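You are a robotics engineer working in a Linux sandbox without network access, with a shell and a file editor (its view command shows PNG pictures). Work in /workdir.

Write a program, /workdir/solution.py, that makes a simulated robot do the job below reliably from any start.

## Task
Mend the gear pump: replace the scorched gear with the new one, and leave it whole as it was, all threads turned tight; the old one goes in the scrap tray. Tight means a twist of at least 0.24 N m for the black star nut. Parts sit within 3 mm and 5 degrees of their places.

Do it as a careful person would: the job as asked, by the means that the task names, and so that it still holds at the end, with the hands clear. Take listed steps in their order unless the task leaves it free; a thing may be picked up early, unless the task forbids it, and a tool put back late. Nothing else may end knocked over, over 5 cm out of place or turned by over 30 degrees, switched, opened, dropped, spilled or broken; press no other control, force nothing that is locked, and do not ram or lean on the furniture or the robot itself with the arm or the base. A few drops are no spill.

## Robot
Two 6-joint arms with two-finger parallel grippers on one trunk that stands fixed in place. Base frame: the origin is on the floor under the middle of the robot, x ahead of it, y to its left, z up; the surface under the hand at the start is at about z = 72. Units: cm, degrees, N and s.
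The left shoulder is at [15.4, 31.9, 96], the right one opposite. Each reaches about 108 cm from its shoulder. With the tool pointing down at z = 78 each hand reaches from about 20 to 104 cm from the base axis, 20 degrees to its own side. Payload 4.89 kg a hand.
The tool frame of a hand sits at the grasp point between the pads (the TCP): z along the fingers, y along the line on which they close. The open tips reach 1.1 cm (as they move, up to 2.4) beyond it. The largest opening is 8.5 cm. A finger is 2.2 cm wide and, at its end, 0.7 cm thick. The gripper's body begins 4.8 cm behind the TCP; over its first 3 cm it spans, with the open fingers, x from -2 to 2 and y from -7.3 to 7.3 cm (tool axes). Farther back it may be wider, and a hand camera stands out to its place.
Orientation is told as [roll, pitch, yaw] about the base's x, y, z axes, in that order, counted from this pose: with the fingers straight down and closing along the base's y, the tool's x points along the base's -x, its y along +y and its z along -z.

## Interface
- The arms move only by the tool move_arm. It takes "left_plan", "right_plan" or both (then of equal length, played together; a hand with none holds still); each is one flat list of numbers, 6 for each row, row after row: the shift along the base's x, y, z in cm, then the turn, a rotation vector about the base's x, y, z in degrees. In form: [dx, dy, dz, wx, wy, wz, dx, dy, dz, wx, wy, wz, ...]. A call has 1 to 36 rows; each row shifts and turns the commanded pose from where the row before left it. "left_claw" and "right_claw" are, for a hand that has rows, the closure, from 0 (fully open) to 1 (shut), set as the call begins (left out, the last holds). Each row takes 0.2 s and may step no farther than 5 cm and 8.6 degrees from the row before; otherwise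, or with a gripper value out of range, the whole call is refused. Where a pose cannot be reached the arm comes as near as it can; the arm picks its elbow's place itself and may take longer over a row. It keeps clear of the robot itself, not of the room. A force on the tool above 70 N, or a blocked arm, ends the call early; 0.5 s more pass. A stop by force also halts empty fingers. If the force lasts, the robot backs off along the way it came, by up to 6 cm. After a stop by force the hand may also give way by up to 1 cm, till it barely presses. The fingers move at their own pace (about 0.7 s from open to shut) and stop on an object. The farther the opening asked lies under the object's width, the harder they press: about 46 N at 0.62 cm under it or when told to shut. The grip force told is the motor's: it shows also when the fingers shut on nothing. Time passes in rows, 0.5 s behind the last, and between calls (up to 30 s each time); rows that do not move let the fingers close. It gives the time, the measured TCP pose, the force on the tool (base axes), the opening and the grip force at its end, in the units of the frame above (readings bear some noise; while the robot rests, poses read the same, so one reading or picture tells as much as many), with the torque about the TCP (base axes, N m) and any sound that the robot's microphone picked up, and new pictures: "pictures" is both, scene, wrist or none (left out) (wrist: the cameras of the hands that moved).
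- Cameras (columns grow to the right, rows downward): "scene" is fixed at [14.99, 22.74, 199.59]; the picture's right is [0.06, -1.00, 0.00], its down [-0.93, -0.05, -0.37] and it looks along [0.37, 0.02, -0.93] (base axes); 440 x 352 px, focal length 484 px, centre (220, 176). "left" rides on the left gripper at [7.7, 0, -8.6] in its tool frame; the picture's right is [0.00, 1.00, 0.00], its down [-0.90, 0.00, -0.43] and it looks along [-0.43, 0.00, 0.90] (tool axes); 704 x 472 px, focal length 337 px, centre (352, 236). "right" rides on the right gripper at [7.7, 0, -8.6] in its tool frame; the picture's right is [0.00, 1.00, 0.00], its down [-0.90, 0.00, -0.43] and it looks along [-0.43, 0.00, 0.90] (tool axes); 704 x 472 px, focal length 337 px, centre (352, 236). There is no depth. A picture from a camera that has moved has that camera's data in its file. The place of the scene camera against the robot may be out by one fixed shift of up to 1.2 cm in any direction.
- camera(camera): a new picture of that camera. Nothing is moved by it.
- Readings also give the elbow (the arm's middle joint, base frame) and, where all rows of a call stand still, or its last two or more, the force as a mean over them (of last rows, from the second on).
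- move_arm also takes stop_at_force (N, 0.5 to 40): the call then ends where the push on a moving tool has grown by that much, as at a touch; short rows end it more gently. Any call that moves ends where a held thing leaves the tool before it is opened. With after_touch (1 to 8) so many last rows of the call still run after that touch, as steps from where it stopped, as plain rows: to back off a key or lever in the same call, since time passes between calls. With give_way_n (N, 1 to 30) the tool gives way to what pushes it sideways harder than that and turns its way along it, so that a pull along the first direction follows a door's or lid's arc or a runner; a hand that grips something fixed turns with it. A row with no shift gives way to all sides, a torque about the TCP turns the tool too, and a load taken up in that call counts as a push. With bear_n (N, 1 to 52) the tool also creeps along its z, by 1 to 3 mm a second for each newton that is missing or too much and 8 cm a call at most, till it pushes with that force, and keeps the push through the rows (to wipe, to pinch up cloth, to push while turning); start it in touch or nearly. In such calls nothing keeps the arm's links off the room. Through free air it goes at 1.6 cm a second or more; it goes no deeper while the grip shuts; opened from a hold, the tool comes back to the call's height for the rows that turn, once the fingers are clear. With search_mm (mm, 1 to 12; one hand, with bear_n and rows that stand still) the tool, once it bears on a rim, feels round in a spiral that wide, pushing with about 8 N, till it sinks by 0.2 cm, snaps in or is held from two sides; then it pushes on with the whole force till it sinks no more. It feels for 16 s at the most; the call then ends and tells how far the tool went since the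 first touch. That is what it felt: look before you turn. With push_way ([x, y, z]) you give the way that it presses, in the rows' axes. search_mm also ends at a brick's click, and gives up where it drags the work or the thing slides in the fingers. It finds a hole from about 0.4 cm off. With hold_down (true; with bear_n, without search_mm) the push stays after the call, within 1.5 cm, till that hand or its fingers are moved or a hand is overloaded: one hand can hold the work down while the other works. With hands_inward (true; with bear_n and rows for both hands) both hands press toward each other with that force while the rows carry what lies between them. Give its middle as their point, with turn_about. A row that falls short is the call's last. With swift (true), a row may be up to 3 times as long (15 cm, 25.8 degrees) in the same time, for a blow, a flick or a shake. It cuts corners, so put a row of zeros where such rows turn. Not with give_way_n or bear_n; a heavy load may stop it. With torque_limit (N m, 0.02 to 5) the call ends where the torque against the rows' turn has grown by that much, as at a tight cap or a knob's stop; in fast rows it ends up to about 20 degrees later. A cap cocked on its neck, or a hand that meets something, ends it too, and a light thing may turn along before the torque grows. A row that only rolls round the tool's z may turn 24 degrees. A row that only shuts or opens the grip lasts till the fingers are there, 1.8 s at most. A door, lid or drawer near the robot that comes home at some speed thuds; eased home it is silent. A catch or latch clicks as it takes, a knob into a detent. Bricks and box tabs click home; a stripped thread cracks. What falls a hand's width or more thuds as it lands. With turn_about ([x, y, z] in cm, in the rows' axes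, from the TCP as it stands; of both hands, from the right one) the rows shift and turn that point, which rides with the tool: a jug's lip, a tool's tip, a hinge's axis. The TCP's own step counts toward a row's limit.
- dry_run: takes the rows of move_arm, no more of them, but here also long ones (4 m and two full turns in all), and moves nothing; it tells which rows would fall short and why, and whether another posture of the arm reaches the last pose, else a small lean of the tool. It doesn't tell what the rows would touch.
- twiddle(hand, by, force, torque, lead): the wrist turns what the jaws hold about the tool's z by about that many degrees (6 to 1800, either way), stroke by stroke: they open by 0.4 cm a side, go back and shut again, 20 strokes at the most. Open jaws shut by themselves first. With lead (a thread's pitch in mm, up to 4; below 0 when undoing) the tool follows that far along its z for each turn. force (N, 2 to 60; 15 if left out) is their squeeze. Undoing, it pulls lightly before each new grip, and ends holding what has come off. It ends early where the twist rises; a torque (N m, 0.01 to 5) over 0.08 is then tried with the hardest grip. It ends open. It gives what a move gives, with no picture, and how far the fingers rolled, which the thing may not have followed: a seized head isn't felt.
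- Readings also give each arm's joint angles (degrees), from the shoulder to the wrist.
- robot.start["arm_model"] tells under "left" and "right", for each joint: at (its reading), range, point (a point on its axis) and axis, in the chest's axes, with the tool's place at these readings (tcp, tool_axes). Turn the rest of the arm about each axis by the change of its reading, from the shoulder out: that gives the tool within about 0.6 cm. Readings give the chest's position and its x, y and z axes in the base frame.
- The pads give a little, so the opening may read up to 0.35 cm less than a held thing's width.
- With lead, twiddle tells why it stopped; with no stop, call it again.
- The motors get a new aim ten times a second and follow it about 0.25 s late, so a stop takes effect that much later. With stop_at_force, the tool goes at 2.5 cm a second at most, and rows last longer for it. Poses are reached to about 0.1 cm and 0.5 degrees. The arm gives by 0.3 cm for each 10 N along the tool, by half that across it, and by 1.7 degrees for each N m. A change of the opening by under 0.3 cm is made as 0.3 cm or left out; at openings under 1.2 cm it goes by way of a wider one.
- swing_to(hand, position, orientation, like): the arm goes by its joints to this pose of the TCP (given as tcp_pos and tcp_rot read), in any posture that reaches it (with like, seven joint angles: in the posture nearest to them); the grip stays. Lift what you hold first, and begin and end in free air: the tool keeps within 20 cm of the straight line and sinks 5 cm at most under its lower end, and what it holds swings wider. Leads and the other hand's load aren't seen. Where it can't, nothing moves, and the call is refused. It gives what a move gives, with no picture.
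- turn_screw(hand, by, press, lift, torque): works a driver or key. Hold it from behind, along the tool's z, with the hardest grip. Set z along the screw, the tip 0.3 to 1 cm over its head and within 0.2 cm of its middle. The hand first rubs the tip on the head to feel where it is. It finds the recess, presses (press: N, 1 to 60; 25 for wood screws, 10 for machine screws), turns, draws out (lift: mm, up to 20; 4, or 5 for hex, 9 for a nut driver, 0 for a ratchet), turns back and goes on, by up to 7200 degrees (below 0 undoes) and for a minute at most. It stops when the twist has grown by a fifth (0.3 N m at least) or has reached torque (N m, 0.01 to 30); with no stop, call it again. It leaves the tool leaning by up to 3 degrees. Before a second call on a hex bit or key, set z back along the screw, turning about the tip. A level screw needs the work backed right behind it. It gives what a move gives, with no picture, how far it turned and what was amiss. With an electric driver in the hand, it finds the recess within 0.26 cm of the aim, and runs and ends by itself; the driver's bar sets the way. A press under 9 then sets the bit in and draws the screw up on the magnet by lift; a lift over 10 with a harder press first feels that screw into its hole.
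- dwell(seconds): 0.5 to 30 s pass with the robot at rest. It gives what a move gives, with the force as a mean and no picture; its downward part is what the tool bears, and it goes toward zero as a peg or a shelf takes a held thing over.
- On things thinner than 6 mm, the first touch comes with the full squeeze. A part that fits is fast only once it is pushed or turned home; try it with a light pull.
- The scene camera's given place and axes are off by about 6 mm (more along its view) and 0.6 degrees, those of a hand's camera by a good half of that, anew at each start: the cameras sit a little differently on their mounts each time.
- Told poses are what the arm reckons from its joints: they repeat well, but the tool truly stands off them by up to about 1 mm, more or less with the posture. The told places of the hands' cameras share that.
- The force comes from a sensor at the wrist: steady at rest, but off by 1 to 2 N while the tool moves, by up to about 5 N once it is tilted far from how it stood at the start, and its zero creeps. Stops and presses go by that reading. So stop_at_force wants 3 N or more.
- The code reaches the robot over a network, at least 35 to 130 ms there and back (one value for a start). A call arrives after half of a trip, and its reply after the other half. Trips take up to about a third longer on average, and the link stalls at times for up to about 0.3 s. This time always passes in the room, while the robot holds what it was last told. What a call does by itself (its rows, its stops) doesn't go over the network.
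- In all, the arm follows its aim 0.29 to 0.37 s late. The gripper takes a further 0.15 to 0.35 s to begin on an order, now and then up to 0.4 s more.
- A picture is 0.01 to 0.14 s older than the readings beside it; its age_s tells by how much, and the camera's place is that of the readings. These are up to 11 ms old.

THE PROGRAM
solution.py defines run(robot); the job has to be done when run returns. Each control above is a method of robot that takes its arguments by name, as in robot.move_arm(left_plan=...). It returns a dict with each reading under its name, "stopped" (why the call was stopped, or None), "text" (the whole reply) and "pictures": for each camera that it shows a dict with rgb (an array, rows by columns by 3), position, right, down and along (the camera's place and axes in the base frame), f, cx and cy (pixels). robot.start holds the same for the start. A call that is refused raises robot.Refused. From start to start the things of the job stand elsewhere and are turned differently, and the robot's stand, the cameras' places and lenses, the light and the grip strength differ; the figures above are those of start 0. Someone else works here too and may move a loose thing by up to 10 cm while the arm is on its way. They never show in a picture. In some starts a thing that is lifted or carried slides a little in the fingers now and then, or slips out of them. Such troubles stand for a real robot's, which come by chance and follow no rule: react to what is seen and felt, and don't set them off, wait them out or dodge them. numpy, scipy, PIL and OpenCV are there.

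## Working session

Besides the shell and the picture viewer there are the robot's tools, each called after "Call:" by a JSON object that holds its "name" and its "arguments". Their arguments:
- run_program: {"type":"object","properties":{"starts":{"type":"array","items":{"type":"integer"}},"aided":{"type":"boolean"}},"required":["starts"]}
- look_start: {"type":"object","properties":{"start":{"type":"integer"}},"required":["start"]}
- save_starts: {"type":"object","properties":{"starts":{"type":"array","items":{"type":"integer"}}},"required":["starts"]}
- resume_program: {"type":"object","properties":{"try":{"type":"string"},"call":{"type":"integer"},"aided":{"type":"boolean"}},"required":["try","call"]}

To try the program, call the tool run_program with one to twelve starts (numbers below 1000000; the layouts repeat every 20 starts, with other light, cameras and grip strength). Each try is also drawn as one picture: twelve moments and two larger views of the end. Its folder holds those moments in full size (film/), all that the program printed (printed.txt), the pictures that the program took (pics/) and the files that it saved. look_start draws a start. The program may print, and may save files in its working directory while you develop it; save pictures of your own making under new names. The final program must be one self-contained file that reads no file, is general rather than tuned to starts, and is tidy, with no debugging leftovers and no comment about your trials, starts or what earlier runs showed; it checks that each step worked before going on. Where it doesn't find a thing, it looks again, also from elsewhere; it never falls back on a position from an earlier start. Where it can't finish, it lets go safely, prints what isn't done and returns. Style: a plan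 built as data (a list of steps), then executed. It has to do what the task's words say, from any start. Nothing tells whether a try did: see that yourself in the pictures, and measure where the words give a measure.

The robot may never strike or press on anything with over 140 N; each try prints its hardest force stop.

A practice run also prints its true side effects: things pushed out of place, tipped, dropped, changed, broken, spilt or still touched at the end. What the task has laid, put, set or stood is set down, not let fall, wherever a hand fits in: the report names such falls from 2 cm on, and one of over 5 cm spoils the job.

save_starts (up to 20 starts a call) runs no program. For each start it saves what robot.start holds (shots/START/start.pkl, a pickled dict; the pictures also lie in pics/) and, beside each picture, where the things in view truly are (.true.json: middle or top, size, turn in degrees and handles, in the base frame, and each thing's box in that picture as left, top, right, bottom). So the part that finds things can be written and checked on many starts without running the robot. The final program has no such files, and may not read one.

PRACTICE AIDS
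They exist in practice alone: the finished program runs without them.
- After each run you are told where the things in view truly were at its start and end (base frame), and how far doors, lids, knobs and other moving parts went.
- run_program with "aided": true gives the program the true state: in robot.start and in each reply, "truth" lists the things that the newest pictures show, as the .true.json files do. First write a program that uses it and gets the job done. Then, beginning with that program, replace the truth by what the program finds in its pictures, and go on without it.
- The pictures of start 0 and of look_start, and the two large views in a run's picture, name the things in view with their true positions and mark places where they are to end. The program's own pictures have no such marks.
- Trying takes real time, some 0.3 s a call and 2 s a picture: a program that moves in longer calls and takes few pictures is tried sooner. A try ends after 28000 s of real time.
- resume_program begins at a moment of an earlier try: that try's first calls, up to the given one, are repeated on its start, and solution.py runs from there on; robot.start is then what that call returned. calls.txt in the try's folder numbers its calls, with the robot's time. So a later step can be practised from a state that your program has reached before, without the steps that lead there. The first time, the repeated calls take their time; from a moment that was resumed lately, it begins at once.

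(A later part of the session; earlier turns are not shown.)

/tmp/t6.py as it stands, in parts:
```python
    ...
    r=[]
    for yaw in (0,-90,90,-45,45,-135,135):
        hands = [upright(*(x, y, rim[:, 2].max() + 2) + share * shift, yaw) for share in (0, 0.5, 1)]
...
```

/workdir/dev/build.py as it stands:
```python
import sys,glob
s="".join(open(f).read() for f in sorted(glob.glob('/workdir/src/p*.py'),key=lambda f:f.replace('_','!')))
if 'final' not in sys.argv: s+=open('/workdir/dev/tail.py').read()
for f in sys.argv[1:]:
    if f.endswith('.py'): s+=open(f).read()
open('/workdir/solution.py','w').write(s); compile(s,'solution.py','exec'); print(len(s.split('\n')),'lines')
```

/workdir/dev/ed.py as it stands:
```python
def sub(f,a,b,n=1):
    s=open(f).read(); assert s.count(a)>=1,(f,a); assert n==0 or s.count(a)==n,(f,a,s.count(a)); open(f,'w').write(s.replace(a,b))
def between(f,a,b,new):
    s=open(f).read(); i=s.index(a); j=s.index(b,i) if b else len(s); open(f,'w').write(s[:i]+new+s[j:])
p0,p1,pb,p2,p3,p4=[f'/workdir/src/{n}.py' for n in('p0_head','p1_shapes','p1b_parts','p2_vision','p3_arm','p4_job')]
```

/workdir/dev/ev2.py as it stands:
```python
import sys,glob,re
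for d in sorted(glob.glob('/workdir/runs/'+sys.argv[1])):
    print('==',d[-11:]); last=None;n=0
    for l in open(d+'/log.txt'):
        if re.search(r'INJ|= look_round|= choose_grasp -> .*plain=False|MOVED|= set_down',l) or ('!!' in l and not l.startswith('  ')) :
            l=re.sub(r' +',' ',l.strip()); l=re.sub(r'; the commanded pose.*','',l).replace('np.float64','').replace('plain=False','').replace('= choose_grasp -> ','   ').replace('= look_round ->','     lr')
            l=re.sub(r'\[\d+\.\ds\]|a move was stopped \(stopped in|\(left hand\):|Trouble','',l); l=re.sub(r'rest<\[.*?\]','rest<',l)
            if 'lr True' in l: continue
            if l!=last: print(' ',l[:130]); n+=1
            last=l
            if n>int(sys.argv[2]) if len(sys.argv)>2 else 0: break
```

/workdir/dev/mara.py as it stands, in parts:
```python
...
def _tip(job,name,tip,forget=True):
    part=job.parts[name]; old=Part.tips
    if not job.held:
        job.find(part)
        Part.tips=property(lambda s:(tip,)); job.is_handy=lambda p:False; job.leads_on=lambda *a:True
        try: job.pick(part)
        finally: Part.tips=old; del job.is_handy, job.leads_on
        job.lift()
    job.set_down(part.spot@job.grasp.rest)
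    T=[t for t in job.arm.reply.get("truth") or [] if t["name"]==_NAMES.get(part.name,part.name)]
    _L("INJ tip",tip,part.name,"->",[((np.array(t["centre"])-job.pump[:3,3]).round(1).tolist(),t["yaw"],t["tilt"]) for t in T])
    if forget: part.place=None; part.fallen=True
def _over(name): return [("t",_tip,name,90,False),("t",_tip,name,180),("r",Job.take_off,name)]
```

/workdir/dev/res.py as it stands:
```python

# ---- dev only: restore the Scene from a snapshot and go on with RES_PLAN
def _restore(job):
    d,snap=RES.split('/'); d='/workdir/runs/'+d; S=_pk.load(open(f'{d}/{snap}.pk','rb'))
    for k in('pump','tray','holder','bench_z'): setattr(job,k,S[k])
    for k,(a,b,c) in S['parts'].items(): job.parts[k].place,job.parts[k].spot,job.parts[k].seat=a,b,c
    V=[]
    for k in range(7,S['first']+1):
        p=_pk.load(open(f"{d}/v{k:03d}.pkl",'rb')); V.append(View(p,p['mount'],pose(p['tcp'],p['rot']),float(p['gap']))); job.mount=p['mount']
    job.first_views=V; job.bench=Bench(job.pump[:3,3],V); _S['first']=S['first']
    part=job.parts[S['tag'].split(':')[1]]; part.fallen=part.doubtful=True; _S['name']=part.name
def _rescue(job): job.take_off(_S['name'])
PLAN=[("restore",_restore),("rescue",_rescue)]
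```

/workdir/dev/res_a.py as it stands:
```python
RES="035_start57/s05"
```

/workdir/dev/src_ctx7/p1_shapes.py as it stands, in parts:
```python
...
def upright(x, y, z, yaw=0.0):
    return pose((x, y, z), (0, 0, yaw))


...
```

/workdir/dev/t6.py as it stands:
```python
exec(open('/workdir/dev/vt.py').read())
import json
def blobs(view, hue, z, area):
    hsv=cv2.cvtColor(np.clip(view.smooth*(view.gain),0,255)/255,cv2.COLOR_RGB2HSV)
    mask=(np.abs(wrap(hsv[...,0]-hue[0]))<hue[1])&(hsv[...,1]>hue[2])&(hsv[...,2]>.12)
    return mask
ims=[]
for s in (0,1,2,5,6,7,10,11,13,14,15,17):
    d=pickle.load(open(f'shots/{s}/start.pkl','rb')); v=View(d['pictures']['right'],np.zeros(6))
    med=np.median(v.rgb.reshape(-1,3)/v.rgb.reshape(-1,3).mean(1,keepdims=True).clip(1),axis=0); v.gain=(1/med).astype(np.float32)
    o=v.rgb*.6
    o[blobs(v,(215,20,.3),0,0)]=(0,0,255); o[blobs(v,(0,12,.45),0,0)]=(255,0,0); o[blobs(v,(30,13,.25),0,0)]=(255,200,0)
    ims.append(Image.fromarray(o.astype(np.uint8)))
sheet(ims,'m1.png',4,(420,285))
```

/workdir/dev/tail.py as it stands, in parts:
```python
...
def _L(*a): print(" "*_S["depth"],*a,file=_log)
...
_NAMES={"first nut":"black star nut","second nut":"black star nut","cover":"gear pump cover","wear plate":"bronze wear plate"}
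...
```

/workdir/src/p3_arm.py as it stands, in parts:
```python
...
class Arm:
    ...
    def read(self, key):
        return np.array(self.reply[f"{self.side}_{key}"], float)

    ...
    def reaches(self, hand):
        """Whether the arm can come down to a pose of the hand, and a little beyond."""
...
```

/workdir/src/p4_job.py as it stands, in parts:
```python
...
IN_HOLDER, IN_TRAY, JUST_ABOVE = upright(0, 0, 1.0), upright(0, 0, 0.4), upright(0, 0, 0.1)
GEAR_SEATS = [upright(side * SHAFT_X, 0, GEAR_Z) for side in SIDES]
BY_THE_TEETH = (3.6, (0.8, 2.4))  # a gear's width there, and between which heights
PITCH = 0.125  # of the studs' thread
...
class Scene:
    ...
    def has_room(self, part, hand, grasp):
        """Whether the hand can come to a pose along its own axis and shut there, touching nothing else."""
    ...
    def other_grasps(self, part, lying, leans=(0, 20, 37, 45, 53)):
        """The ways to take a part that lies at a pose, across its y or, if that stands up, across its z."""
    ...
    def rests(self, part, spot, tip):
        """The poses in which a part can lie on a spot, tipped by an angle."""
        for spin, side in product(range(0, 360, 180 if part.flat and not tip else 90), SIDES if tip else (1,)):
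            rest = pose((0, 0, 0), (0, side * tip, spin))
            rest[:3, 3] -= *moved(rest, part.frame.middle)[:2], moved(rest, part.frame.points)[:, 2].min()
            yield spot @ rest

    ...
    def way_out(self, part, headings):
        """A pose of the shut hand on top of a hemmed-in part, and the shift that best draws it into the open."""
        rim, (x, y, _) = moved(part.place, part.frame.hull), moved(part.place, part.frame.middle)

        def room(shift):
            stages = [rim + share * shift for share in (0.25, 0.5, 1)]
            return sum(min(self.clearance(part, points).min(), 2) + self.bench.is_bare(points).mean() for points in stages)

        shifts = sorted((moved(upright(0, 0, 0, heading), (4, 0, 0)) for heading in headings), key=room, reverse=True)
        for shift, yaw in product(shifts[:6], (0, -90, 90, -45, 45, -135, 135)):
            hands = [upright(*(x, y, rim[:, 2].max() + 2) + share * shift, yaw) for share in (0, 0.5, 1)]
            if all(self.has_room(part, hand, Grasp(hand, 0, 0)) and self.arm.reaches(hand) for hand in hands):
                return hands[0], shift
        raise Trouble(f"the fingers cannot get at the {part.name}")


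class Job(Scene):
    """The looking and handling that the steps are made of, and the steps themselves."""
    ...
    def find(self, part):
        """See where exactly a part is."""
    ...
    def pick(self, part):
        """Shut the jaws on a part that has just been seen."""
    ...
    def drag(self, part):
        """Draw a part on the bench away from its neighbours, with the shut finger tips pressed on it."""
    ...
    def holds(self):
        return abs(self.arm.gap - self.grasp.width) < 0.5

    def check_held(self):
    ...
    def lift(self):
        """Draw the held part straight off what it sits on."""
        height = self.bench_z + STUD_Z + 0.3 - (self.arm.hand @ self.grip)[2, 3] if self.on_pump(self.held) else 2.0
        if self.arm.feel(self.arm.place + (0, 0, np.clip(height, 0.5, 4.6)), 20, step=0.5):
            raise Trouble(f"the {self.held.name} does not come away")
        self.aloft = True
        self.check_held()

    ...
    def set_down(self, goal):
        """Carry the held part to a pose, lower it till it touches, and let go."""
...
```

```bash
cd /workdir && python - <<'E'
exec(open('/workdir/dev/ed.py').read())
sub(p4,'product(shifts[:6], (0, -90, 90, -45, 45, -135, 135))','product(shifts[:6], sorted(range(-165, 166, 15), key=abs))')
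E
sed -i 's/(0,-90,90,-45,45,-135,135)/(-165,-150,-135,-30,-15,15,30,135,150,165)/' /tmp/t6.py; python /tmp/t6.py 035_start57/s05
```

```text
7.158715563518314 -2.7264296107005315 2.9206057783060686
0 [-0.5 -0.5 -0.8] [0.5 0.2 0. ] ... ... ... .+. ... ... ... .+. ++. ...
20 [-0.5 -0.5 -0.8] [0.5 0.3 0. ] ... .+. ... .+. ... ... ... ..+ ++. ...
40 [-0.3 -0.5 -0.4] [0.7 0.5 0.2] ... .++ ..+ .++ .++ ... ... ..+ +++ ...
60 [ 0.1 -0.2  0.2] [0.7 0.8 0.6] ... ..+ ... .+. .+. ... ... ... +++ ...
80 [0.4 0.5 1.2] [0.8 1.  1. ] ... ..+ ... ... ... ... ... ... +.. ...
100 [0.5 0.5 0.5] [0.8 0.8 0.5] ... ... ... ... .+. ... ... ... +.. ...
120 [ 0.5  0.3 -0.3] [0.6 0.5 0.1] ... ... ... ... .+. ... ... ... +.. ...
140 [ 0.5 -0.2 -0.3] [0.5 0.4 0. ] ... ... ... ... ... ... ... ... +.. ...
160 [ 0.4 -0.3 -0.5] [0.4 0.1 0. ] ... ... ... ... ... ... ... ... +.. ...
180 [ 0.3 -0.3 -0.5] [0.3 0.  0. ] ... ... ... ... ... ... ... ... +.. ...
200 [ 0.4 -0.3 -0.4] [0.2 0.  0. ] ... ... ... ... ... ... ... ... +.. ...
220 [ 0.5 -0.2 -0.3] [0.2 0.  0. ] ... ... ... ... ... ... ... ... +.. ...
240 [ 0.5  0.3 -0.3] [0.2 0.  0.2] ... ... ... ... ... ... ... ..+ +++ ...
260 [ 0.1 -0.   0.2] [0.3 0.  0.5] ... ... ... ... ... ... ... ..+ +++ ...
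280 [-0.2 -0.5 -0.5] [0.3 0.  0.3] ... ... ... ... ... ... ... .++ +++ ...
300 [-0.5 -0.5 -0.8] [0.3 0.  0.1] ... ... ... ... ... ... ... .+. ++. ...
320 [-0.5 -0.5 -0.8] [0.3 0.  0. ] ... ... ... ... ... ... ... ... +.. ...
340 [-0.5 -0.6 -0.8] [0.3 0.1 0. ] ... ... ... ... ... ... ... ... +.. ...
-165 12 0.24 [ 2.1 -7.7  1.6] True
-150 13 -1.1 [ 2.1 -7.7  3.2] True
-135 13 -1.1 [ 0.7 -7.7  3.2] True
-30 4 0.02 [-10.2   3.    5.5] True
-15 14 -0.85 [-6.9 -3.   5.5] True
15 14 -0.88 [-6.9  0.   5.5] True
30 13 -1.1 [-2.1  7.7  3.2] True
135 13 -0.42 [2.1 5.9 3.2] True
150 12 0.43 [2.1 4.  1.6] True
165 11 0.59 [-1.2 -0.9 -2.5] True
```

```bash
cd /workdir && python dev/build.py dev/res.py dev/res_a.py
```

```text
1763 lines
```

Call:
{"name": "resume_program", "arguments": {"try": "runs/035_start57", "call": 309, "aided": true}}

```text
start 57: the program ran to its end; ended at 847 s after 106 calls; force stops 0; side effects: none; picture: runs/042_start57/film.png
truly, at the start (base frame, cm): new gear middle [61.2, 20.2, 75.5], turned -107.0 degrees; bronze wear plate middle [49.5, 25.0, 78.6], turned -90.0 degrees; gear pump cover middle [49.5, 25.0, 80.3], turned -90.0 degrees; black star nut middle [49.5, 29.7, 82.3], turned -90.0 degrees; black star nut middle [49.5, 20.3, 82.3], turned -90.0 degrees; scrap top [60.0, 47.0, 72.4], turned -90.0 degrees; scrap tray middle [60.0, 47.0, 73.5], turned -90.0 degrees; wooden gear holder middle [61.2, 20.2, 72.9], turned -107.0 degrees; thin blue hose middle [49.2, -17.7, 72.4]; thin blue hose middle [38.5, -17.7, 72.4]; gear pump leaflet middle [78.9, 18.9, 85.3], turned -92.0 degrees; thin blue hose middle [59.9, -17.7, 72.4]
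truly, at the end (base frame, cm): new gear middle [61.5, 20.1, 75.5], turned -108.0 degrees; bronze wear plate middle [49.5, 25.0, 78.6], turned -90.0 degrees; gear pump cover middle [49.5, 25.0, 80.3], turned -90.0 degrees; black star nut middle [57.5, 3.0, 73.0], turned 96.0 degrees; scrap top [60.0, 47.0, 72.4], turned -90.0 degrees; wooden gear holder middle [61.5, 20.1, 72.9], turned -109.0 degrees; thin blue hose middle [59.9, -17.7, 72.4]; thin blue hose middle [49.2, -17.7, 72.4]; gear pump leaflet middle [78.9, 18.9, 85.3], turned -92.0 degrees; thin blue hose middle [38.5, -17.7, 72.4]; blue hose coupler middle [57.6, -28.2, 72.8], turned -127.0 degrees; blue hose coupler middle [62.2, -28.2, 72.8], turned -146.0 degrees; blue hose coupler middle [51.5, -28.2, 72.8], turned -146.0 degrees; blue hose coupler middle [46.9, -28.2, 72.8], turned -127.0 degrees; blue hose coupler middle [40.8, -28.2, 72.8], turned -146.0 degrees; blue hose coupler middle [36.2, -28.2, 72.8], turned -127.0 degrees
Trouble with the step to rescue: the first nut lay where the fingers had no room.
The pump is mended.
```

```bash
cd /workdir && grep -A14 "> drag" runs/042_start57/log.txt | cut -c1-200; python dev/ev2.py '042_start57' 10; grep "make_out ->" runs/042_start57/log.txt | cut -c1-120
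```

```text
   > drag( first nut)
    #19 t658  p[61.72 29.51 86.73] r[  -0.1   -0.1 -125.2] F[-0.5  0.2 -0.5] Tz-0.02 g8.52/0.0 
    #20 t666 left_c=1.00 p[56.83 22.49 86.74] r[ -0.1   0.  142.3] F[-0.5  0.3 -0.2] Tz-0.02 g0.0/32.6 
    #21 t668 left_c=1.00 p[56.68 22.33 86.75] r[ -0.1   0.1 149.7] F[-0.1  0.3  0. ] Tz-0.02 g0.0/32.6 
    #22 t672 stop_a=12 left_c=1.00 p[56.74 22.32 78.97] r[ -0.1   0.  149.7] F[-0.6  0.1  0.1] Tz-0.02 g0.0/32.7 
    #23 t674 stop_a=4 p[56.74 22.3  77.63] r[ -0.1   0.  149.7] F[-0.5  0.3  0.8] Tz-0.01 g0.0/32.4  stopped in row 9 (left hand): the force on the tool changed by as much as was asked; the commanded 
    #24 t675  p[56.79 22.32 77.62] r[ -0.3   0.1 149.7] F[-0.9  1.6  7.6] Tz-0.03 g0.0/32.5 
    #25 t679 stop_a=20 p[59.01 25.56 77.33] r[ -0.1   0.1 149.7] F[-0.2 -0.2  0.2] Tz-0.02 g0.0/31.9 
    #26 t680  p[59.04 25.55 80.28] r[ -0.1   0.1 149.7] F[ 0.1 -0.2 -0.1] Tz-0.01 g0.0/32.1 
  !! pick Trouble('the first nut lay where the fingers had no room')
 !! take_off Trouble('the first nut lay where the fingers had no room')
 > recover()
  #27 t682  p[59.04 25.55 80.27] r[ -0.1   0.1 149.7] F[-0.3  0.   0.1] Tz-0.02 g0.0/32.2 
  #28 t684  p[59.02 25.56 84.33] r[ -0.1   0.1 149.7] F[-0.4  0.1  0. ] Tz-0.02 g0.0/32.1 
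  #29 t686  p[59.01 25.55 95.97] r[ -0.1   0.1 149.7] F[-0.6  0.4 -0.1] Tz-0.03 g0.0/32.2 
== 042_start57
  !! take_off ('the first nut lay where the fingers had no room')
     G<[56.88 22.93 75.38] [ 0. -0. 150.]> open5.05  rest< [ 0. -0. -70.9]> yaw90 
    = make_out -> ((<[57.26 22.82 72.47] [ 37.2 -23.2 -17.7]>, 0.56), (<[56.85 19.72 72.97] [-56.3 -28.7  72.5]>, 0.21),
    = make_out -> ((<[56.88 22.93 71.87] [ -1.2   0.8 -10.9]>, 0.65), (<[57.42 22.61 72.65] [ 44.8 -24.2 -23.7]>, 0.14))
    = make_out -> ((<[57.57  2.99 71.89] [ -0.2  -0.2 -71.5]>, 0.66), (<[57.58  2.99 71.89] [ -0.3  -0.3 -71.4]>, 0.66))
```

```bash
cd /workdir && python - <<'E'
exec(open('/workdir/dev/ed.py').read())
f='/workdir/dev/mara.py'
sub(f,'job.leads_on=lambda *a:True','job.leads_on=lambda p,s,r:tip==180 or _back(job,p,s,r)')
open(f,'a').write('''
def _back(self,part,spot,rest):
    shifts=[o@np.linalg.inv(rest) for o in self.rests(part,spot,180)]
    return any(self.has_room(part,JUST_ABOVE@s@g.hand,g) and self.arm.reaches(g.hand) and self.arm.reaches(s@g.hand) for g in self.other_grasps(part,rest,(20,45)) for s in shifts)
def _jam(job,name,dy):
    part=job.parts[name]
    if not job.held: job.find(part); job.pick(part); job.lift()
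    x,y,z=job.tray[:3,3]; goal=upright(x-5-part.size[1]-3,y+dy,job.bench_z,-90); job.set_down(goal)
    job.way_out=lambda p,h:(upright(*goal[:2,3],z+part.size[2]+2,-90),np.array([3.2,0,0]))
    try: job.drag(part)
    finally: del job.way_out
    T=[t for t in job.arm.reply.get("truth") or [] if t["name"]==_NAMES.get(part.name,part.name)]
    _L("INJ jam",part.name,goal[:2,3],"->",[(t["centre"],t["yaw"],t["tilt"]) for t in T])
''')
E
cat > dev/m_e.py <<'E'

PLAN=PLAN[:6]+[("j",_jam,"cover",-2),("r",Job.take_off,"cover")]+_over("cover")+[PLAN[6],("j",_jam,"wear plate",-1),("r",Job.take_off,"wear plate")]
E
python dev/build.py dev/mara.py dev/m_e.py
```

```text
1797 lines
```

Call:
{"name": "run_program", "arguments": {"starts": [66,67,68], "aided": true}}

```text
start 66: the program ran to its end; ended at 1270 s after 639 calls; force stops 0; side effects: none; picture: runs/043_start66/film.png
truly, at the start (base frame, cm): new gear middle [50.8, 6.9, 75.5], turned -80.0 degrees; bronze wear plate middle [44.5, 25.0, 78.6], turned -90.0 degrees; gear pump cover middle [44.5, 25.0, 80.3], turned -90.0 degrees; black star nut middle [44.5, 29.7, 82.3], turned -90.0 degrees; black star nut middle [44.5, 20.3, 82.3], turned -90.0 degrees; scrap top [55.0, 47.0, 72.4], turned -90.0 degrees; scrap tray middle [55.0, 47.0, 73.5], turned -90.0 degrees; wooden gear holder middle [50.8, 6.9, 72.9], turned -80.0 degrees; gear pump leaflet middle [73.0, 17.1, 85.3], turned -88.0 degrees; thin blue hose middle [44.2, -17.7, 72.4]; thin blue hose middle [54.9, -17.7, 72.4]; thin blue hose middle [33.5, -17.7, 72.4]
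truly, at the end (base frame, cm): steel drive gear middle [44.5, 26.6, 78.3], turned -90.0 degrees; new gear middle [50.8, 6.9, 75.5], turned -80.0 degrees; bronze wear plate middle [38.5, 6.9, 72.4], turned -90.0 degrees; gear pump cover middle [38.5, 45.0, 73.3], turned -90.0 degrees; wooden gear holder middle [50.8, 6.9, 72.9], turned -80.0 degrees; thin blue hose middle [33.5, -17.7, 72.4]; thin blue hose middle [44.2, -17.7, 72.4]; thin blue hose middle [54.9, -17.7, 72.4]; gear pump leaflet middle [73.0, 17.1, 85.3], turned -88.0 degrees; blue hose coupler middle [35.8, -28.2, 72.8], turned -146.0 degrees; blue hose coupler middle [41.9, -28.2, 72.8], turned -127.0 degrees; blue hose coupler middle [31.2, -28.2, 72.8], turned -127.0 degrees; blue hose coupler middle [46.5, -28.2, 72.8], turned -146.0 degrees; blue hose coupler middle [52.6, -28.2, 72.8], turned -127.0 degrees
Trouble with the step to r: the cover lay where the fingers had no room.
Trouble with the step to r: the fingers met something on their way to the cover.
Trouble with the step to j: something lies where the wear plate was to go.
Trouble with the step to j: something lies where the wear plate was to go.
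Trouble with the step to j: something lies where the wear plate was to go.
Trouble with the step to j: something lies where the wear plate was to go.
Trouble with the step to j: something lies where the wear plate was to go.
Trouble with the step to j: something lies where the wear plate was to go.
Trouble with the step to j: something lies where the wear plate was to go.
Trouble with the step to j: something lies where the wear plate was to go.
Not done: j; r.

start 67: the program ran to its end; ended at 1690 s after 895 calls; force stops 1, the hardest at 70 N; side effects: gp scrap was pushed out of place; gp scrap was dropped, not set down; picture: runs/043_start67/film.png
truly, at the start (base frame, cm): new gear middle [54.6, 10.9, 75.5], turned -78.0 degrees; bronze wear plate middle [44.5, 25.0, 78.6], turned -90.0 degrees; gear pump cover middle [44.5, 25.0, 80.3], turned -90.0 degrees; black star nut middle [44.5, 29.7, 82.3], turned -90.0 degrees; black star nut middle [44.5, 20.3, 82.3], turned -90.0 degrees; scrap top [55.0, 47.0, 72.4], turned -90.0 degrees; scrap tray middle [55.0, 47.0, 73.5], turned -90.0 degrees; wooden gear holder middle [54.6, 10.9, 72.9], turned -78.0 degrees; thin blue hose middle [44.2, -17.7, 72.4]; thin blue hose middle [54.9, -17.7, 72.4]; thin blue hose middle [33.5, -17.7, 72.4]
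truly, at the end (base frame, cm): steel drive gear middle [44.5, 26.6, 78.3], turned -90.0 degrees; new gear middle [54.6, 10.9, 75.5], turned -78.0 degrees; bronze wear plate middle [32.5, 6.9, 72.4], turned -90.0 degrees; gear pump cover middle [37.7, 44.9, 73.3], turned 95.0 degrees; black star nut middle [58.5, 31.0, 73.0], turned -172.0 degrees; black star nut middle [58.5, 22.9, 73.0], turned -159.0 degrees; scorched gear middle [44.5, 23.4, 78.3], turned -72.0 degrees; wooden gear holder middle [54.6, 10.9, 72.9], turned -78.0 degrees; thin blue hose middle [33.5, -17.7, 72.4]; thin blue hose middle [44.2, -17.7, 72.4]; thin blue hose middle [54.9, -17.7, 72.4]; blue hose coupler middle [31.2, -28.2, 72.8], turned -127.0 degrees; blue hose coupler middle [35.8, -28.2, 72.8], turned -146.0 degrees; blue hose coupler middle [41.9, -28.2, 72.8], turned -127.0 degrees; blue hose coupler middle [46.5, -28.2, 72.8], turned -146.0 degrees; blue hose coupler middle [52.6, -28.2, 72.8], turned -127.0 degrees
Trouble with the step to take off the cover: a move was stopped (stopped in row 1 (left hand): the held thing left the tool; the commanded pose is now the measured one).
Trouble with the step to j: the cover is not between the fingers.
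Trouble with the step to t: something lies where the cover was to go.
Trouble with the step to t: something lies where the cover was to go.
Trouble with the step to t: something lies where the cover was to go.
Trouble with the step to t: a move was stopped (stopped in row 4 (left hand): the force on the tool passed its limit at 70 N (the readings are from after the stop); the commanded pose is now the measured one).
Trouble with the step to r: the wear plate lay where the fingers had no room.
Trouble with the step to r: the wear plate lay where the fingers had no room.
The pump is mended.

start 68: the program ran to its end; ended at 1069 s after 568 calls; force stops 0; side effects: none; picture: runs/043_start68/film.png
truly, at the start (base frame, cm): new gear middle [55.4, -10.1, 75.5], turned -114.0 degrees; bronze wear plate middle [54.5, 15.0, 78.6], turned -90.0 degrees; gear pump cover middle [54.5, 15.0, 80.3], turned -90.0 degrees; black star nut middle [54.5, 19.7, 82.3], turned -90.0 degrees; black star nut middle [54.5, 10.3, 82.3], turned -90.0 degrees; scrap top [65.0, 37.0, 72.4], turned -90.0 degrees; scrap tray middle [65.0, 37.0, 73.5], turned -90.0 degrees; wooden gear holder middle [55.4, -10.1, 72.9], turned -114.0 degrees
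truly, at the end (base frame, cm): steel drive gear middle [54.5, 16.6, 78.3], turned -90.0 degrees; new gear middle [55.4, -10.1, 75.5], turned -114.0 degrees; bronze wear plate middle [53.4, 35.6, 72.4], turned -90.0 degrees; gear pump cover middle [42.5, 3.0, 73.3], turned -90.0 degrees; black star nut middle [68.5, 13.0, 73.0], turned -161.0 degrees; black star nut middle [68.5, 21.0, 73.0], turned -151.0 degrees; scorched gear middle [54.5, 13.4, 78.3], turned -72.0 degrees; scrap top [65.2, 37.0, 72.4], turned -90.0 degrees; scrap tray middle [65.2, 37.0, 73.5], turned -90.0 degrees; gear pump leaflet middle [85.1, 11.0, 85.3], turned -80.0 degrees; blue hose coupler middle [41.2, -38.2, 72.8], turned -127.0 degrees; blue hose coupler middle [45.8, -38.2, 72.8], turned -146.0 degrees
Trouble with the step to r: the cover lay where the fingers had no room.
Trouble with the step to r: the wear plate lay where the fingers had no room.
The pump is mended.
```

```bash
cd /workdir && python dev/ev2.py '043_start67' 40; python dev/ev2.py '043_start66' 14; python dev/ev2.py '043_start68' 20
```

```text
== 043_start67
  !! take_off (' row 1  the held thing left the tool
  !! pick ('the cover is not between the fingers')
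  INJ jam cover [45.61 46.55] -> [([48.8, 46.5, 73.3], -91.0, 0)]
  MOVED scrap tray [55.0, 47.0, 73.5] [56.4, 47.0, 73.5]
     G<[48.77 46.56 74.76] [ 0. -0. -90.4]> open7.0  rest< [ 0. -0. -0.]> yaw-90 
  MOVED scrap tray [56.4, 47.0, 73.5] [46.0, 45.6, 76.3]
  MOVED scrap tray [46.0, 45.6, 76.3] [46.2, 45.6, 73.5]
     G<[38.51 44.2 74.46] [ 0. 37. -90.1]> open7.0  rest< [ -0. -90. -180.]> yaw90 
  MOVED scrap tray [46.2, 45.6, 73.5] [33.0, 6.8, 79.9]
  MOVED scrap tray [33.0, 6.8, 79.9] [32.9, 6.7, 78.5]
  !! set_down ('something lies where the cover was to go')
  MOVED scrap tray [32.9, 6.7, 78.5] [32.9, 6.7, 80.0]
  MOVED scrap tray [32.9, 6.7, 80.0] [32.9, 6.7, 78.5]
  !! set_down ('something lies where the cover was to go')
  MOVED scrap tray [32.9, 6.7, 78.5] [33.0, 6.7, 80.0]
  MOVED scrap tray [33.0, 6.7, 80.0] [32.9, 6.7, 78.5]
  !! set_down ('something lies where the cover was to go')
  !! set_down (' row 4  the force on the tool passed its limit at 70 N (the readings are from after the stop)
     G<[33.15 -1.79 74.61] [ 0.1 -37. -127.4]> open7.0  rest< [ 6.8 -90. -16.1]> yaw-90 
  INJ tip 90 cover -> [([-6.1, 20.0, 5.8], -90.0, 90)]
     G<[38.43 43.49 78.6 ] [ -0. 53. -89.6]> open7.0  rest< [180. -0. 180.]> yaw90 
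  INJ tip 180 cover -> []
     G<[42.53 48.11 74.62] [ 0.1 37. -89.8]> open7.0  rest< [ 0. 90. 0.1]> yaw-90 
       lr False
     G<[32.46 6.06 78.79] [ -0.1 -45. 90.3]> open7.0  rest< [-0. -0. -0.]> yaw-90 
  INJ jam wear plate [45.31 47.55] -> [([48.3, 47.5, 72.4], -90.0, 0)]
  !! take_off ('the wear plate lay where the fingers had no room')
     G<[45.15 37.06 74.11] [ 0. -0. -89.]> open7.6  rest< [ 0. -0. 180.]> yaw-90 
== 043_start66
  INJ jam cover [44.53 44.93] -> [([47.7, 44.9, 73.3], -90.0, 0)]
  !! take_off ('the cover lay where the fingers had no room')
     G<[43.91 43.07 74.48] [ 0. 37. -89.9]> open7.0  rest< [ 0. 90. -0.]> yaw90 
  INJ tip 90 cover -> [([-6.0, -18.2, 5.8], -90.0, 90)]
     G<[38.57 8.23 78.75] [ 0.2 -45. -89.7]> open7.0  rest< [-180. -0. -0.]> yaw-90 
  INJ tip 180 cover -> [([-6.0, 19.9, 1.3], -90.0, 180)]
     G<[38.45 44.16 74.56] [ 0.1 37. -90.4]> open7.0  rest< [ -0.3 90. -179.6]> yaw90 
  !! take_off ('the fingers met something on their way to the cover')
     G<[34.85 51.01 74.62] [ -0.4 37. -90.4]> open7.0  rest< [ -0.1 90. 179.9]> yaw90 
     G<[38.57 8.67 78.76] [ 0.3 -45. -89.9]> open7.0  rest< [-0. 0. 0.]> yaw-90 
  !! set_down ('something lies where the wear plate was to go')
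== 043_start68
  INJ jam cover [54.44 34.94] -> [([57.6, 35.0, 73.3], -90.0, 0)]
  !! take_off ('the cover lay where the fingers had no room')
     G<[53.77 34.54 74.44] [ 0. 37. -89.9]> open7.0  rest< [ 0. 90. -180.]> yaw-90 
  INJ tip 90 cover -> [([-10.0, -17.9, 5.9], 90.0, 90)]
     G<[44.48 -4.21 78.56] [ 0.1 53. -89.9]> open7.0  rest< [180. -0. 180.]> yaw-90 
  INJ tip 180 cover -> [([-12.0, -12.0, 1.4], 90.0, 180)]
     G<[42.49 2.16 74.55] [ -0.1 37. -90.2]> open7.0  rest< [-0.1 90. -0. ]> yaw-90 
     G<[42.45 1.7 78.58] [ 0.2 53. -90.1]> open7.0  rest< [-0. -0. -0.]> yaw-90 
  INJ jam wear plate [54.18 35.93] -> [([57.2, 35.8, 72.4], -90.0, 0)]
  !! take_off ('the wear plate lay where the fingers had no room')
```

```bash
cd /workdir && grep -A12 "G<\[48.77 46.56" runs/043_start67/log.txt | cut -c1-200; echo; cat runs/0[234]*/log.txt | grep -E "left_c=1.00 p" | grep -oE " g[0-9.]+/" | tr -d ' g/' | awk '{printf "%.1f\n",$1}' | sort -n | uniq -c | tr '\n' ';'
```

```text
   = choose_grasp -> G<[48.77 46.56 74.76] [  0.   -0.  -90.4]> open7.0 plain=False rest<[-0.  0.  0.] [ 0. -0. -0.]> yaw-90 [9.7s]
   #289 t532  p[49.09 51.4  85.72] r[  -0.1    0.  -124.9] F[-0.1  1.1 -0.2] Tz-0.01 g8.53/0.1 
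   #290 t533 left_c=0.18 p[48.75 46.51 85.76] r[ -0.1   0.  -90.4] F[0.2 1.4 0.3] Tz0.01 g7.04/0.1 
   #291 t537 stop_a=12 left_c=0.18 p[48.78 46.52 79.75] r[ -0.1  -0.1 -90.4] F[0.3 0.7 0. ] Tz0.03 g7.04/0.0 
   #292 t540 stop_a=6 p[48.77 46.52 74.74] r[ -0.1  -0.1 -90.4] F[-0.3  1.   0.3] Tz0.02 g7.04/0.0 
   #293 t546 left_c=1.00 p[48.78 46.53 74.77] r[  0.    0.  -90.5] F[-1.1  1.3  1.3] Tz-0.06 g5.47/42.8 HELD [ 0.03 -0.08 -1.47] yaw -91.0 tilt 0
  > lift()
   #294 t547 stop_a=20 p[48.79 46.54 76.63] r[  0.   -0.1 -90.4] F[-0.1  1.  -5.3] Tz0.01 g5.47/42.9 HELD [ 0.04 -0.09 -1.43] yaw -90.0 tilt 0
  > set_down( <[38.49 45.05 71.96] [  0.   -0.  -89.8]>)
   #295 t549  p[48.81 46.56 85.84] r[ -0.1  -0.1 -90.4] F[-0.2  0.8 -4.7] Tz0.0 g5.47/43.0 HELD [-0.04 -0.11 -1.44] yaw -90.0 tilt 0
   #296 t550  p[38.48 44.99 85.94] r[ -0.1  -0.1 -89.9] F[ 0.6  0.5 -4. ] Tz0.0 g5.47/43.1 HELD [-0.01 -0.08 -1.44] yaw -90.0 tilt 0
   #297 t554 stop_a=12 p[38.48 44.99 77.62] r[ -0.1  -0.1 -89.9] F[ 0.5  1.1 -3.6] Tz0.0 g5.47/43.0 HELD [-0.01 -0.08 -1.52] yaw -90.0 tilt 0
   > see_grip()

     99 0.0;      1 1.0;      3 1.1;    116 1.2;      1 2.6;    313 3.2;    610 3.3;      2 3.6;      4 3.7;     21 3.8;    103 5.2;      2 5.5;     55 5.8;
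```

```bash
cd /workdir && cat runs/02[3-9]*/log.txt runs/0[34]*/log.txt | grep "HELD" | grep -v "left the tool" | grep -oE " g[0-9.]+/[3-9][0-9]" | cut -d/ -f1 | tr -d ' g' | awk '{printf "%.2f\n",int($1*20+0.5)/20}' | sort -n | uniq -c | awk '{printf "%s:%s ",$2,$1}'; grep -h "= choose_grasp" runs/0[234]*/log.txt | grep -oE "open[0-9.]+" | cut -c1-8 | sort | uniq -c
```

```text
0.00:155 0.95:3 1.05:1 1.15:273 1.20:540 2.15:1 2.25:1 2.60:11 3.20:324 3.25:1527 3.30:1441 3.55:10 3.60:1 3.65:18 3.70:45 3.75:27 3.80:153 5.20:559 5.45:41 5.80:398 5.85:1      28 open3.0
     96 open3.5
      1 open4.4
     19 open4.5
    133 open4.6
    108 open5.05
     25 open5.4
     53 open7.0
    100 open7.4
     11 open7.6
```

```bash
cd /workdir && python - <<'E'
exec(open('/workdir/dev/ed.py').read())
sub(p4,'BY_THE_TEETH = (3.6,','BY_THE_TEETH = (3.7,')
sub(p4,'''        return abs(self.arm.gap - self.grasp.width) < 0.5
''','''        """Whether the jaws are shut on the part, and on nothing besides."""
        return -0.5 < self.arm.gap - self.grasp.width < 0.18
''')
E
python dev/build.py; cp -r src dev/src_ctx8
```

```text
1750 lines
```

Call:
{"name": "run_program", "arguments": {"starts": [70,71,72,73,74,75,76,77,78,79], "aided": true}}

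```text
start 70: the program ran to its end; ended at 820 s after 482 calls; force stops 0; side effects: none; picture: runs/044_start70/film.png
truly, at the start (base frame, cm): new gear middle [71.9, 19.4, 75.5], turned -95.0 degrees; bronze wear plate middle [59.5, 25.0, 78.6], turned -90.0 degrees; gear pump cover middle [59.5, 25.0, 80.3], turned -90.0 degrees; black star nut middle [59.5, 29.7, 82.3], turned -90.0 degrees; black star nut middle [59.5, 20.3, 82.3], turned -90.0 degrees; scrap top [70.0, 47.0, 72.4], turned -90.0 degrees; thin blue hose middle [59.2, -17.7, 72.4]; thin blue hose middle [48.5, -17.7, 72.4]; thin blue hose middle [69.9, -17.7, 72.4]; scrap tray middle [70.0, 47.0, 73.5], turned -90.0 degrees; wooden gear holder middle [71.9, 19.4, 72.9], turned -95.0 degrees
truly, at the end (base frame, cm): bronze wear plate middle [59.6, 25.0, 78.6], turned -90.0 degrees; gear pump cover middle [59.5, 25.1, 80.3], turned -90.0 degrees; black star nut middle [59.5, 29.7, 82.3], turned -20.0 degrees; black star nut middle [59.5, 20.3, 82.3], turned -21.0 degrees; scorched gear middle [69.9, 47.3, 74.9], turned -54.0 degrees; scrap top [70.0, 47.0, 72.4], turned -90.0 degrees; wooden gear holder middle [71.9, 19.4, 72.9], turned -95.0 degrees; scrap tray middle [70.0, 47.0, 73.5], turned -90.0 degrees; gear pump leaflet middle [90.7, 20.8, 85.3], turned -85.0 degrees
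The pump is mended.

start 71: the program ran to its end; ended at 885 s after 513 calls; force stops 0; side effects: none; picture: runs/044_start71/film.png
truly, at the start (base frame, cm): new gear middle [61.6, 13.4, 75.5], turned -70.0 degrees; bronze wear plate middle [54.5, 25.0, 78.6], turned -90.0 degrees; gear pump cover middle [54.5, 25.0, 80.3], turned -90.0 degrees; black star nut middle [54.5, 29.7, 82.3], turned -90.0 degrees; black star nut middle [54.5, 20.3, 82.3], turned -90.0 degrees; scrap top [65.0, 47.0, 72.4], turned -90.0 degrees; wooden gear holder middle [61.6, 13.4, 72.9], turned -70.0 degrees; scrap tray middle [65.0, 47.0, 73.5], turned -90.0 degrees; thin blue hose middle [43.5, -17.7, 72.4]; thin blue hose middle [54.2, -17.7, 72.4]; thin blue hose middle [64.9, -17.7, 72.4]
truly, at the end (base frame, cm): bronze wear plate middle [54.5, 25.0, 78.6], turned -90.0 degrees; gear pump cover middle [54.4, 25.0, 80.3], turned -90.0 degrees; black star nut middle [54.5, 29.7, 82.3], turned -19.0 degrees; black star nut middle [54.5, 20.3, 82.3], turned -18.0 degrees; scorched gear middle [64.9, 47.2, 74.9], turned -54.0 degrees; scrap top [65.0, 47.0, 72.4], turned -90.0 degrees; wooden gear holder middle [61.6, 13.4, 72.9], turned -70.0 degrees; scrap tray middle [65.0, 47.0, 73.5], turned -90.0 degrees; gear pump leaflet middle [85.1, 32.6, 85.3], turned -88.0 degrees
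Trouble with the step to fit the wear plate: the wear plate is not between the fingers.
The pump is mended.

start 72: the program ran to its end; ended at 818 s after 489 calls; force stops 0; side effects: none; picture: runs/044_start72/film.png
truly, at the start (base frame, cm): new gear middle [47.9, 4.9, 75.5], turned -104.0 degrees; bronze wear plate middle [49.5, 20.0, 78.6], turned -90.0 degrees; gear pump cover middle [49.5, 20.0, 80.3], turned -90.0 degrees; black star nut middle [49.5, 24.7, 82.3], turned -90.0 degrees; black star nut middle [49.5, 15.3, 82.3], turned -90.0 degrees; scrap top [60.0, 42.0, 72.4], turned -90.0 degrees; wooden gear holder middle [47.9, 4.9, 72.9], turned -104.0 degrees; scrap tray middle [60.0, 42.0, 73.5], turned -90.0 degrees; gear pump leaflet middle [79.2, 16.1, 85.3], turned -91.0 degrees; thin blue hose middle [59.9, -22.7, 72.4]; thin blue hose middle [49.2, -22.7, 72.4]
truly, at the end (base frame, cm): bronze wear plate middle [49.5, 20.0, 78.6], turned -90.0 degrees; gear pump cover middle [49.5, 20.0, 80.3], turned -90.0 degrees; black star nut middle [49.5, 24.7, 82.3], turned -18.0 degrees; black star nut middle [49.5, 15.3, 82.3], turned -23.0 degrees; scorched gear middle [60.2, 42.3, 74.9], turned -90.0 degrees; scrap top [60.0, 42.0, 72.4], turned -90.0 degrees; wooden gear holder middle [47.9, 4.9, 72.9], turned -104.0 degrees; scrap tray middle [60.0, 42.0, 73.5], turned -90.0 degrees; gear pump leaflet middle [79.2, 16.1, 85.3], turned -91.0 degrees; blue hose coupler middle [36.2, -33.2, 72.8], turned -127.0 degrees
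Trouble with the step to take off the cover: the cover is not between the fingers.
The pump is mended.

start 73: the program ran to its end; ended at 1017 s after 536 calls; force stops 0; side effects: none; picture: runs/044_start73/film.png
truly, at the start (base frame, cm): new gear middle [64.6, 11.9, 75.5], turned -91.0 degrees; bronze wear plate middle [54.5, 30.0, 78.6], turned -90.0 degrees; gear pump cover middle [54.5, 30.0, 80.3], turned -90.0 degrees; black star nut middle [54.5, 34.7, 82.3], turned -90.0 degrees; black star nut middle [54.5, 25.3, 82.3], turned -90.0 degrees; scrap top [65.0, 52.0, 72.4], turned -90.0 degrees; scrap tray middle [65.0, 52.0, 73.5], turned -90.0 degrees; thin blue hose middle [43.5, -12.7, 72.4]; wooden gear holder middle [64.6, 11.9, 72.9], turned -91.0 degrees; thin blue hose middle [54.2, -12.7, 72.4]; thin blue hose middle [64.9, -12.7, 72.4]
truly, at the end (base frame, cm): bronze wear plate middle [54.5, 30.0, 78.6], turned -90.0 degrees; gear pump cover middle [54.4, 30.0, 80.3], turned -90.0 degrees; black star nut middle [54.5, 34.7, 82.3], turned -23.0 degrees; black star nut middle [54.5, 25.3, 82.3], turned -19.0 degrees; scorched gear middle [65.0, 52.2, 74.9], turned -54.0 degrees; scrap top [65.0, 52.0, 72.4], turned -90.0 degrees; wooden gear holder middle [64.5, 11.9, 72.9], turned -91.0 degrees; gear pump leaflet middle [82.3, 32.5, 85.3], turned -93.0 degrees; scrap tray middle [65.0, 52.0, 73.5], turned -90.0 degrees
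Trouble with the step to fit the wear plate: the wear plate is not between the fingers.
The pump is mended.

start 74: the program ran to its end; ended at 837 s after 483 calls; force stops 0; side effects: none; picture: runs/044_start74/film.png
truly, at the start (base frame, cm): new gear middle [48.5, -0.5, 75.5], turned -119.0 degrees; bronze wear plate middle [39.5, 15.0, 78.6], turned -90.0 degrees; gear pump cover middle [39.5, 15.0, 80.3], turned -90.0 degrees; black star nut middle [39.5, 19.7, 82.3], turned -90.0 degrees; black star nut middle [39.5, 10.3, 82.3], turned -90.0 degrees; scrap top [50.0, 37.0, 72.4], turned -90.0 degrees; gear pump leaflet middle [68.8, 11.4, 85.3], turned -93.0 degrees; wooden gear holder middle [48.5, -0.5, 72.9], turned -119.0 degrees; scrap tray middle [50.0, 37.0, 73.5], turned -90.0 degrees
truly, at the end (base frame, cm): bronze wear plate middle [39.5, 15.0, 78.6], turned -90.0 degrees; gear pump cover middle [39.5, 15.0, 80.3], turned -90.0 degrees; black star nut middle [39.5, 19.7, 82.3], turned -26.0 degrees; black star nut middle [39.5, 10.3, 82.3], turned -18.0 degrees; scorched gear middle [50.0, 37.1, 74.9], turned -90.0 degrees; scrap top [50.0, 37.0, 72.4], turned -90.0 degrees; wooden gear holder middle [48.5, -0.5, 72.9], turned -119.0 degrees; scrap tray middle [50.0, 37.0, 73.5], turned -90.0 degrees; gear pump leaflet middle [68.8, 11.4, 85.3], turned -93.0 degrees; blue hose coupler middle [30.8, -38.2, 72.8], turned -146.0 degrees; blue hose coupler middle [26.2, -38.2, 72.8], turned -127.0 degrees; blue hose coupler middle [36.9, -38.2, 72.8], turned -127.0 degrees; blue hose coupler middle [41.5, -38.2, 72.8], turned -146.0 degrees; hose chart middle [66.9, -60.0, 85.3], turned -90.0 degrees; blue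 hose coupler middle [47.6, -38.2, 72.8], turned -127.0 degrees
The pump is mended.

start 75: the program ran to its end; ended at 909 s after 517 calls; force stops 0; side effects: none; picture: runs/044_start75/film.png
truly, at the start (base frame, cm): new gear middle [57.3, -2.0, 75.5], turned -113.0 degrees; bronze wear plate middle [59.5, 15.0, 78.6], turned -90.0 degrees; gear pump cover middle [59.5, 15.0, 80.3], turned -90.0 degrees; black star nut middle [59.5, 19.7, 82.3], turned -90.0 degrees; black star nut middle [59.5, 10.3, 82.3], turned -90.0 degrees; scrap top [70.0, 37.0, 72.4], turned -90.0 degrees; wooden gear holder middle [57.3, -2.0, 72.9], turned -113.0 degrees; thin blue hose middle [59.2, -27.7, 72.4]; thin blue hose middle [48.5, -27.7, 72.4]; scrap tray middle [70.0, 37.0, 73.5], turned -90.0 degrees
truly, at the end (base frame, cm): bronze wear plate middle [59.5, 15.1, 78.6], turned -90.0 degrees; gear pump cover middle [59.5, 15.1, 80.3], turned -90.0 degrees; black star nut middle [59.5, 19.7, 82.3], turned -19.0 degrees; black star nut middle [59.5, 10.3, 82.3], turned -24.0 degrees; scorched gear middle [70.0, 37.3, 74.9], turned -90.0 degrees; scrap top [70.0, 37.0, 72.4], turned -90.0 degrees; wooden gear holder middle [57.3, -2.0, 72.9], turned -113.0 degrees; scrap tray middle [70.0, 37.0, 73.5], turned -90.0 degrees; gear pump leaflet middle [87.9, 20.2, 85.3], turned -92.0 degrees; blue hose coupler middle [46.2, -38.2, 72.8], turned -127.0 degrees
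Trouble with the step to fit the cover: the cover is not between the fingers.
Trouble with the step to fit the cover: the cover is not between the fingers.
Trouble with the step to fit the cover: the cover is not between the fingers.
Trouble with the step to fit the cover: the cover is not between the fingers.
The pump is mended.

start 76: the program ran to its end; ended at 793 s after 479 calls; force stops 0; side effects: none; picture: runs/044_start76/film.png
truly, at the start (base frame, cm): new gear middle [50.6, 9.2, 75.5], turned -73.0 degrees; bronze wear plate middle [39.5, 30.0, 78.6], turned -90.0 degrees; gear pump cover middle [39.5, 30.0, 80.3], turned -90.0 degrees; black star nut middle [39.5, 34.7, 82.3], turned -90.0 degrees; black star nut middle [39.5, 25.3, 82.3], turned -90.0 degrees; scrap top [50.0, 52.0, 72.4], turned -90.0 degrees; wooden gear holder middle [50.6, 9.2, 72.9], turned -73.0 degrees; scrap tray middle [50.0, 52.0, 73.5], turned -90.0 degrees; thin blue hose middle [49.9, -12.7, 72.4]; thin blue hose middle [39.2, -12.7, 72.4]; gear pump leaflet middle [71.3, 26.7, 85.3], turned -96.0 degrees; blue hose coupler middle [47.6, -23.2, 72.8], turned -127.0 degrees; blue hose coupler middle [52.2, -23.2, 72.8], turned -146.0 degrees; blue hose coupler middle [41.5, -23.2, 72.8], turned -146.0 degrees; blue hose coupler middle [36.9, -23.2, 72.8], turned -127.0 degrees
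truly, at the end (base frame, cm): bronze wear plate middle [39.5, 30.0, 78.6], turned -90.0 degrees; gear pump cover middle [39.5, 30.0, 80.3], turned -90.0 degrees; black star nut middle [39.5, 34.7, 82.3], turned -23.0 degrees; black star nut middle [39.5, 25.3, 82.3], turned -18.0 degrees; scorched gear middle [50.0, 52.2, 74.9], turned -54.0 degrees; scrap top [50.0, 52.0, 72.4], turned -90.0 degrees; wooden gear holder middle [50.6, 9.2, 72.9], turned -73.0 degrees; scrap tray middle [50.0, 52.0, 73.5], turned -90.0 degrees; gear pump leaflet middle [71.3, 26.7, 85.3], turned -96.0 degrees
The pump is mended.

start 77: the program ran to its end; ended at 823 s after 477 calls; force stops 0; side effects: none; picture: runs/044_start77/film.png
truly, at the start (base frame, cm): new gear middle [61.2, 20.2, 75.5], turned -107.0 degrees; bronze wear plate middle [49.5, 25.0, 78.6], turned -90.0 degrees; gear pump cover middle [49.5, 25.0, 80.3], turned -90.0 degrees; black star nut middle [49.5, 29.7, 82.3], turned -90.0 degrees; black star nut middle [49.5, 20.3, 82.3], turned -90.0 degrees; scrap top [60.0, 47.0, 72.4], turned -90.0 degrees; scrap tray middle [60.0, 47.0, 73.5], turned -90.0 degrees; wooden gear holder middle [61.2, 20.2, 72.9], turned -107.0 degrees; thin blue hose middle [49.2, -17.7, 72.4]; thin blue hose middle [38.5, -17.7, 72.4]; gear pump leaflet middle [78.9, 18.9, 85.3], turned -92.0 degrees; thin blue hose middle [59.9, -17.7, 72.4]
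truly, at the end (base frame, cm): bronze wear plate middle [49.5, 25.1, 78.6], turned -90.0 degrees; gear pump cover middle [49.5, 25.0, 80.3], turned -90.0 degrees; black star nut middle [49.5, 29.7, 82.3], turned -19.0 degrees; black star nut middle [49.5, 20.3, 82.3], turned -21.0 degrees; scorched gear middle [60.0, 47.2, 74.9], turned -90.0 degrees; scrap top [60.0, 47.0, 72.4], turned -90.0 degrees; wooden gear holder middle [61.2, 20.2, 72.9], turned -107.0 degrees; scrap tray middle [60.0, 47.0, 73.5], turned -90.0 degrees; gear pump leaflet middle [78.9, 18.9, 85.3], turned -92.0 degrees
The pump is mended.

start 78: the program ran to its end; ended at 821 s after 486 calls; force stops 0; side effects: none; picture: runs/044_start78/film.png
truly, at the start (base frame, cm): new gear middle [59.3, -1.6, 75.5], turned -112.0 degrees; bronze wear plate middle [49.5, 20.0, 78.6], turned -90.0 degrees; gear pump cover middle [49.5, 20.0, 80.3], turned -90.0 degrees; black star nut middle [49.5, 24.7, 82.3], turned -90.0 degrees; black star nut middle [49.5, 15.3, 82.3], turned -90.0 degrees; scrap top [60.0, 42.0, 72.4], turned -90.0 degrees; scrap tray middle [60.0, 42.0, 73.5], turned -90.0 degrees; wooden gear holder middle [59.3, -1.6, 72.9], turned -112.0 degrees; gear pump leaflet middle [79.6, 24.5, 85.3], turned -82.0 degrees; thin blue hose middle [49.2, -22.7, 72.4]
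truly, at the end (base frame, cm): bronze wear plate middle [49.5, 20.0, 78.6], turned -90.0 degrees; gear pump cover middle [49.5, 20.1, 80.3], turned -90.0 degrees; black star nut middle [49.5, 24.7, 82.3], turned -17.0 degrees; black star nut middle [49.5, 15.3, 82.3], turned -23.0 degrees; scorched gear middle [60.0, 42.3, 74.9], turned -54.0 degrees; scrap top [60.0, 42.0, 72.4], turned -90.0 degrees; wooden gear holder middle [59.3, -1.6, 72.9], turned -112.0 degrees; scrap tray middle [60.0, 42.0, 73.5], turned -90.0 degrees; gear pump leaflet middle [79.6, 24.5, 85.3], turned -82.0 degrees; blue hose coupler middle [36.2, -33.2, 72.8], turned -127.0 degrees
Trouble with the step to fit the wear plate: the wear plate does not come away.
The pump is mended.

start 79: the program ran to its end; ended at 825 s after 478 calls; force stops 0; side effects: none; picture: runs/044_start79/film.png
truly, at the start (base frame, cm): new gear middle [56.5, 5.3, 75.5], turned -121.0 degrees; bronze wear plate middle [54.5, 20.0, 78.6], turned -90.0 degrees; gear pump cover middle [54.5, 20.0, 80.3], turned -90.0 degrees; black star nut middle [54.5, 24.7, 82.3], turned -90.0 degrees; black star nut middle [54.5, 15.3, 82.3], turned -90.0 degrees; scrap top [65.0, 42.0, 72.4], turned -90.0 degrees; wooden gear holder middle [56.5, 5.3, 72.9], turned -121.0 degrees; scrap tray middle [65.0, 42.0, 73.5], turned -90.0 degrees; gear pump leaflet middle [82.3, 9.7, 85.3], turned -90.0 degrees; thin blue hose middle [54.2, -22.7, 72.4]; thin blue hose middle [64.9, -22.7, 72.4]; thin blue hose middle [43.5, -22.7, 72.4]
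truly, at the end (base frame, cm): bronze wear plate middle [54.6, 20.0, 78.6], turned -90.0 degrees; gear pump cover middle [54.5, 20.0, 80.3], turned -90.0 degrees; black star nut middle [54.5, 24.7, 82.3], turned -18.0 degrees; black star nut middle [54.5, 15.3, 82.3], turned -22.0 degrees; scorched gear middle [65.0, 42.1, 74.9], turned -54.0 degrees; scrap top [65.0, 42.0, 72.4], turned -90.0 degrees; wooden gear holder middle [56.5, 5.3, 72.9], turned -121.0 degrees; scrap tray middle [65.0, 42.0, 73.5], turned -90.0 degrees; gear pump leaflet middle [82.3, 9.7, 85.3], turned -90.0 degrees
The pump is mended.
```

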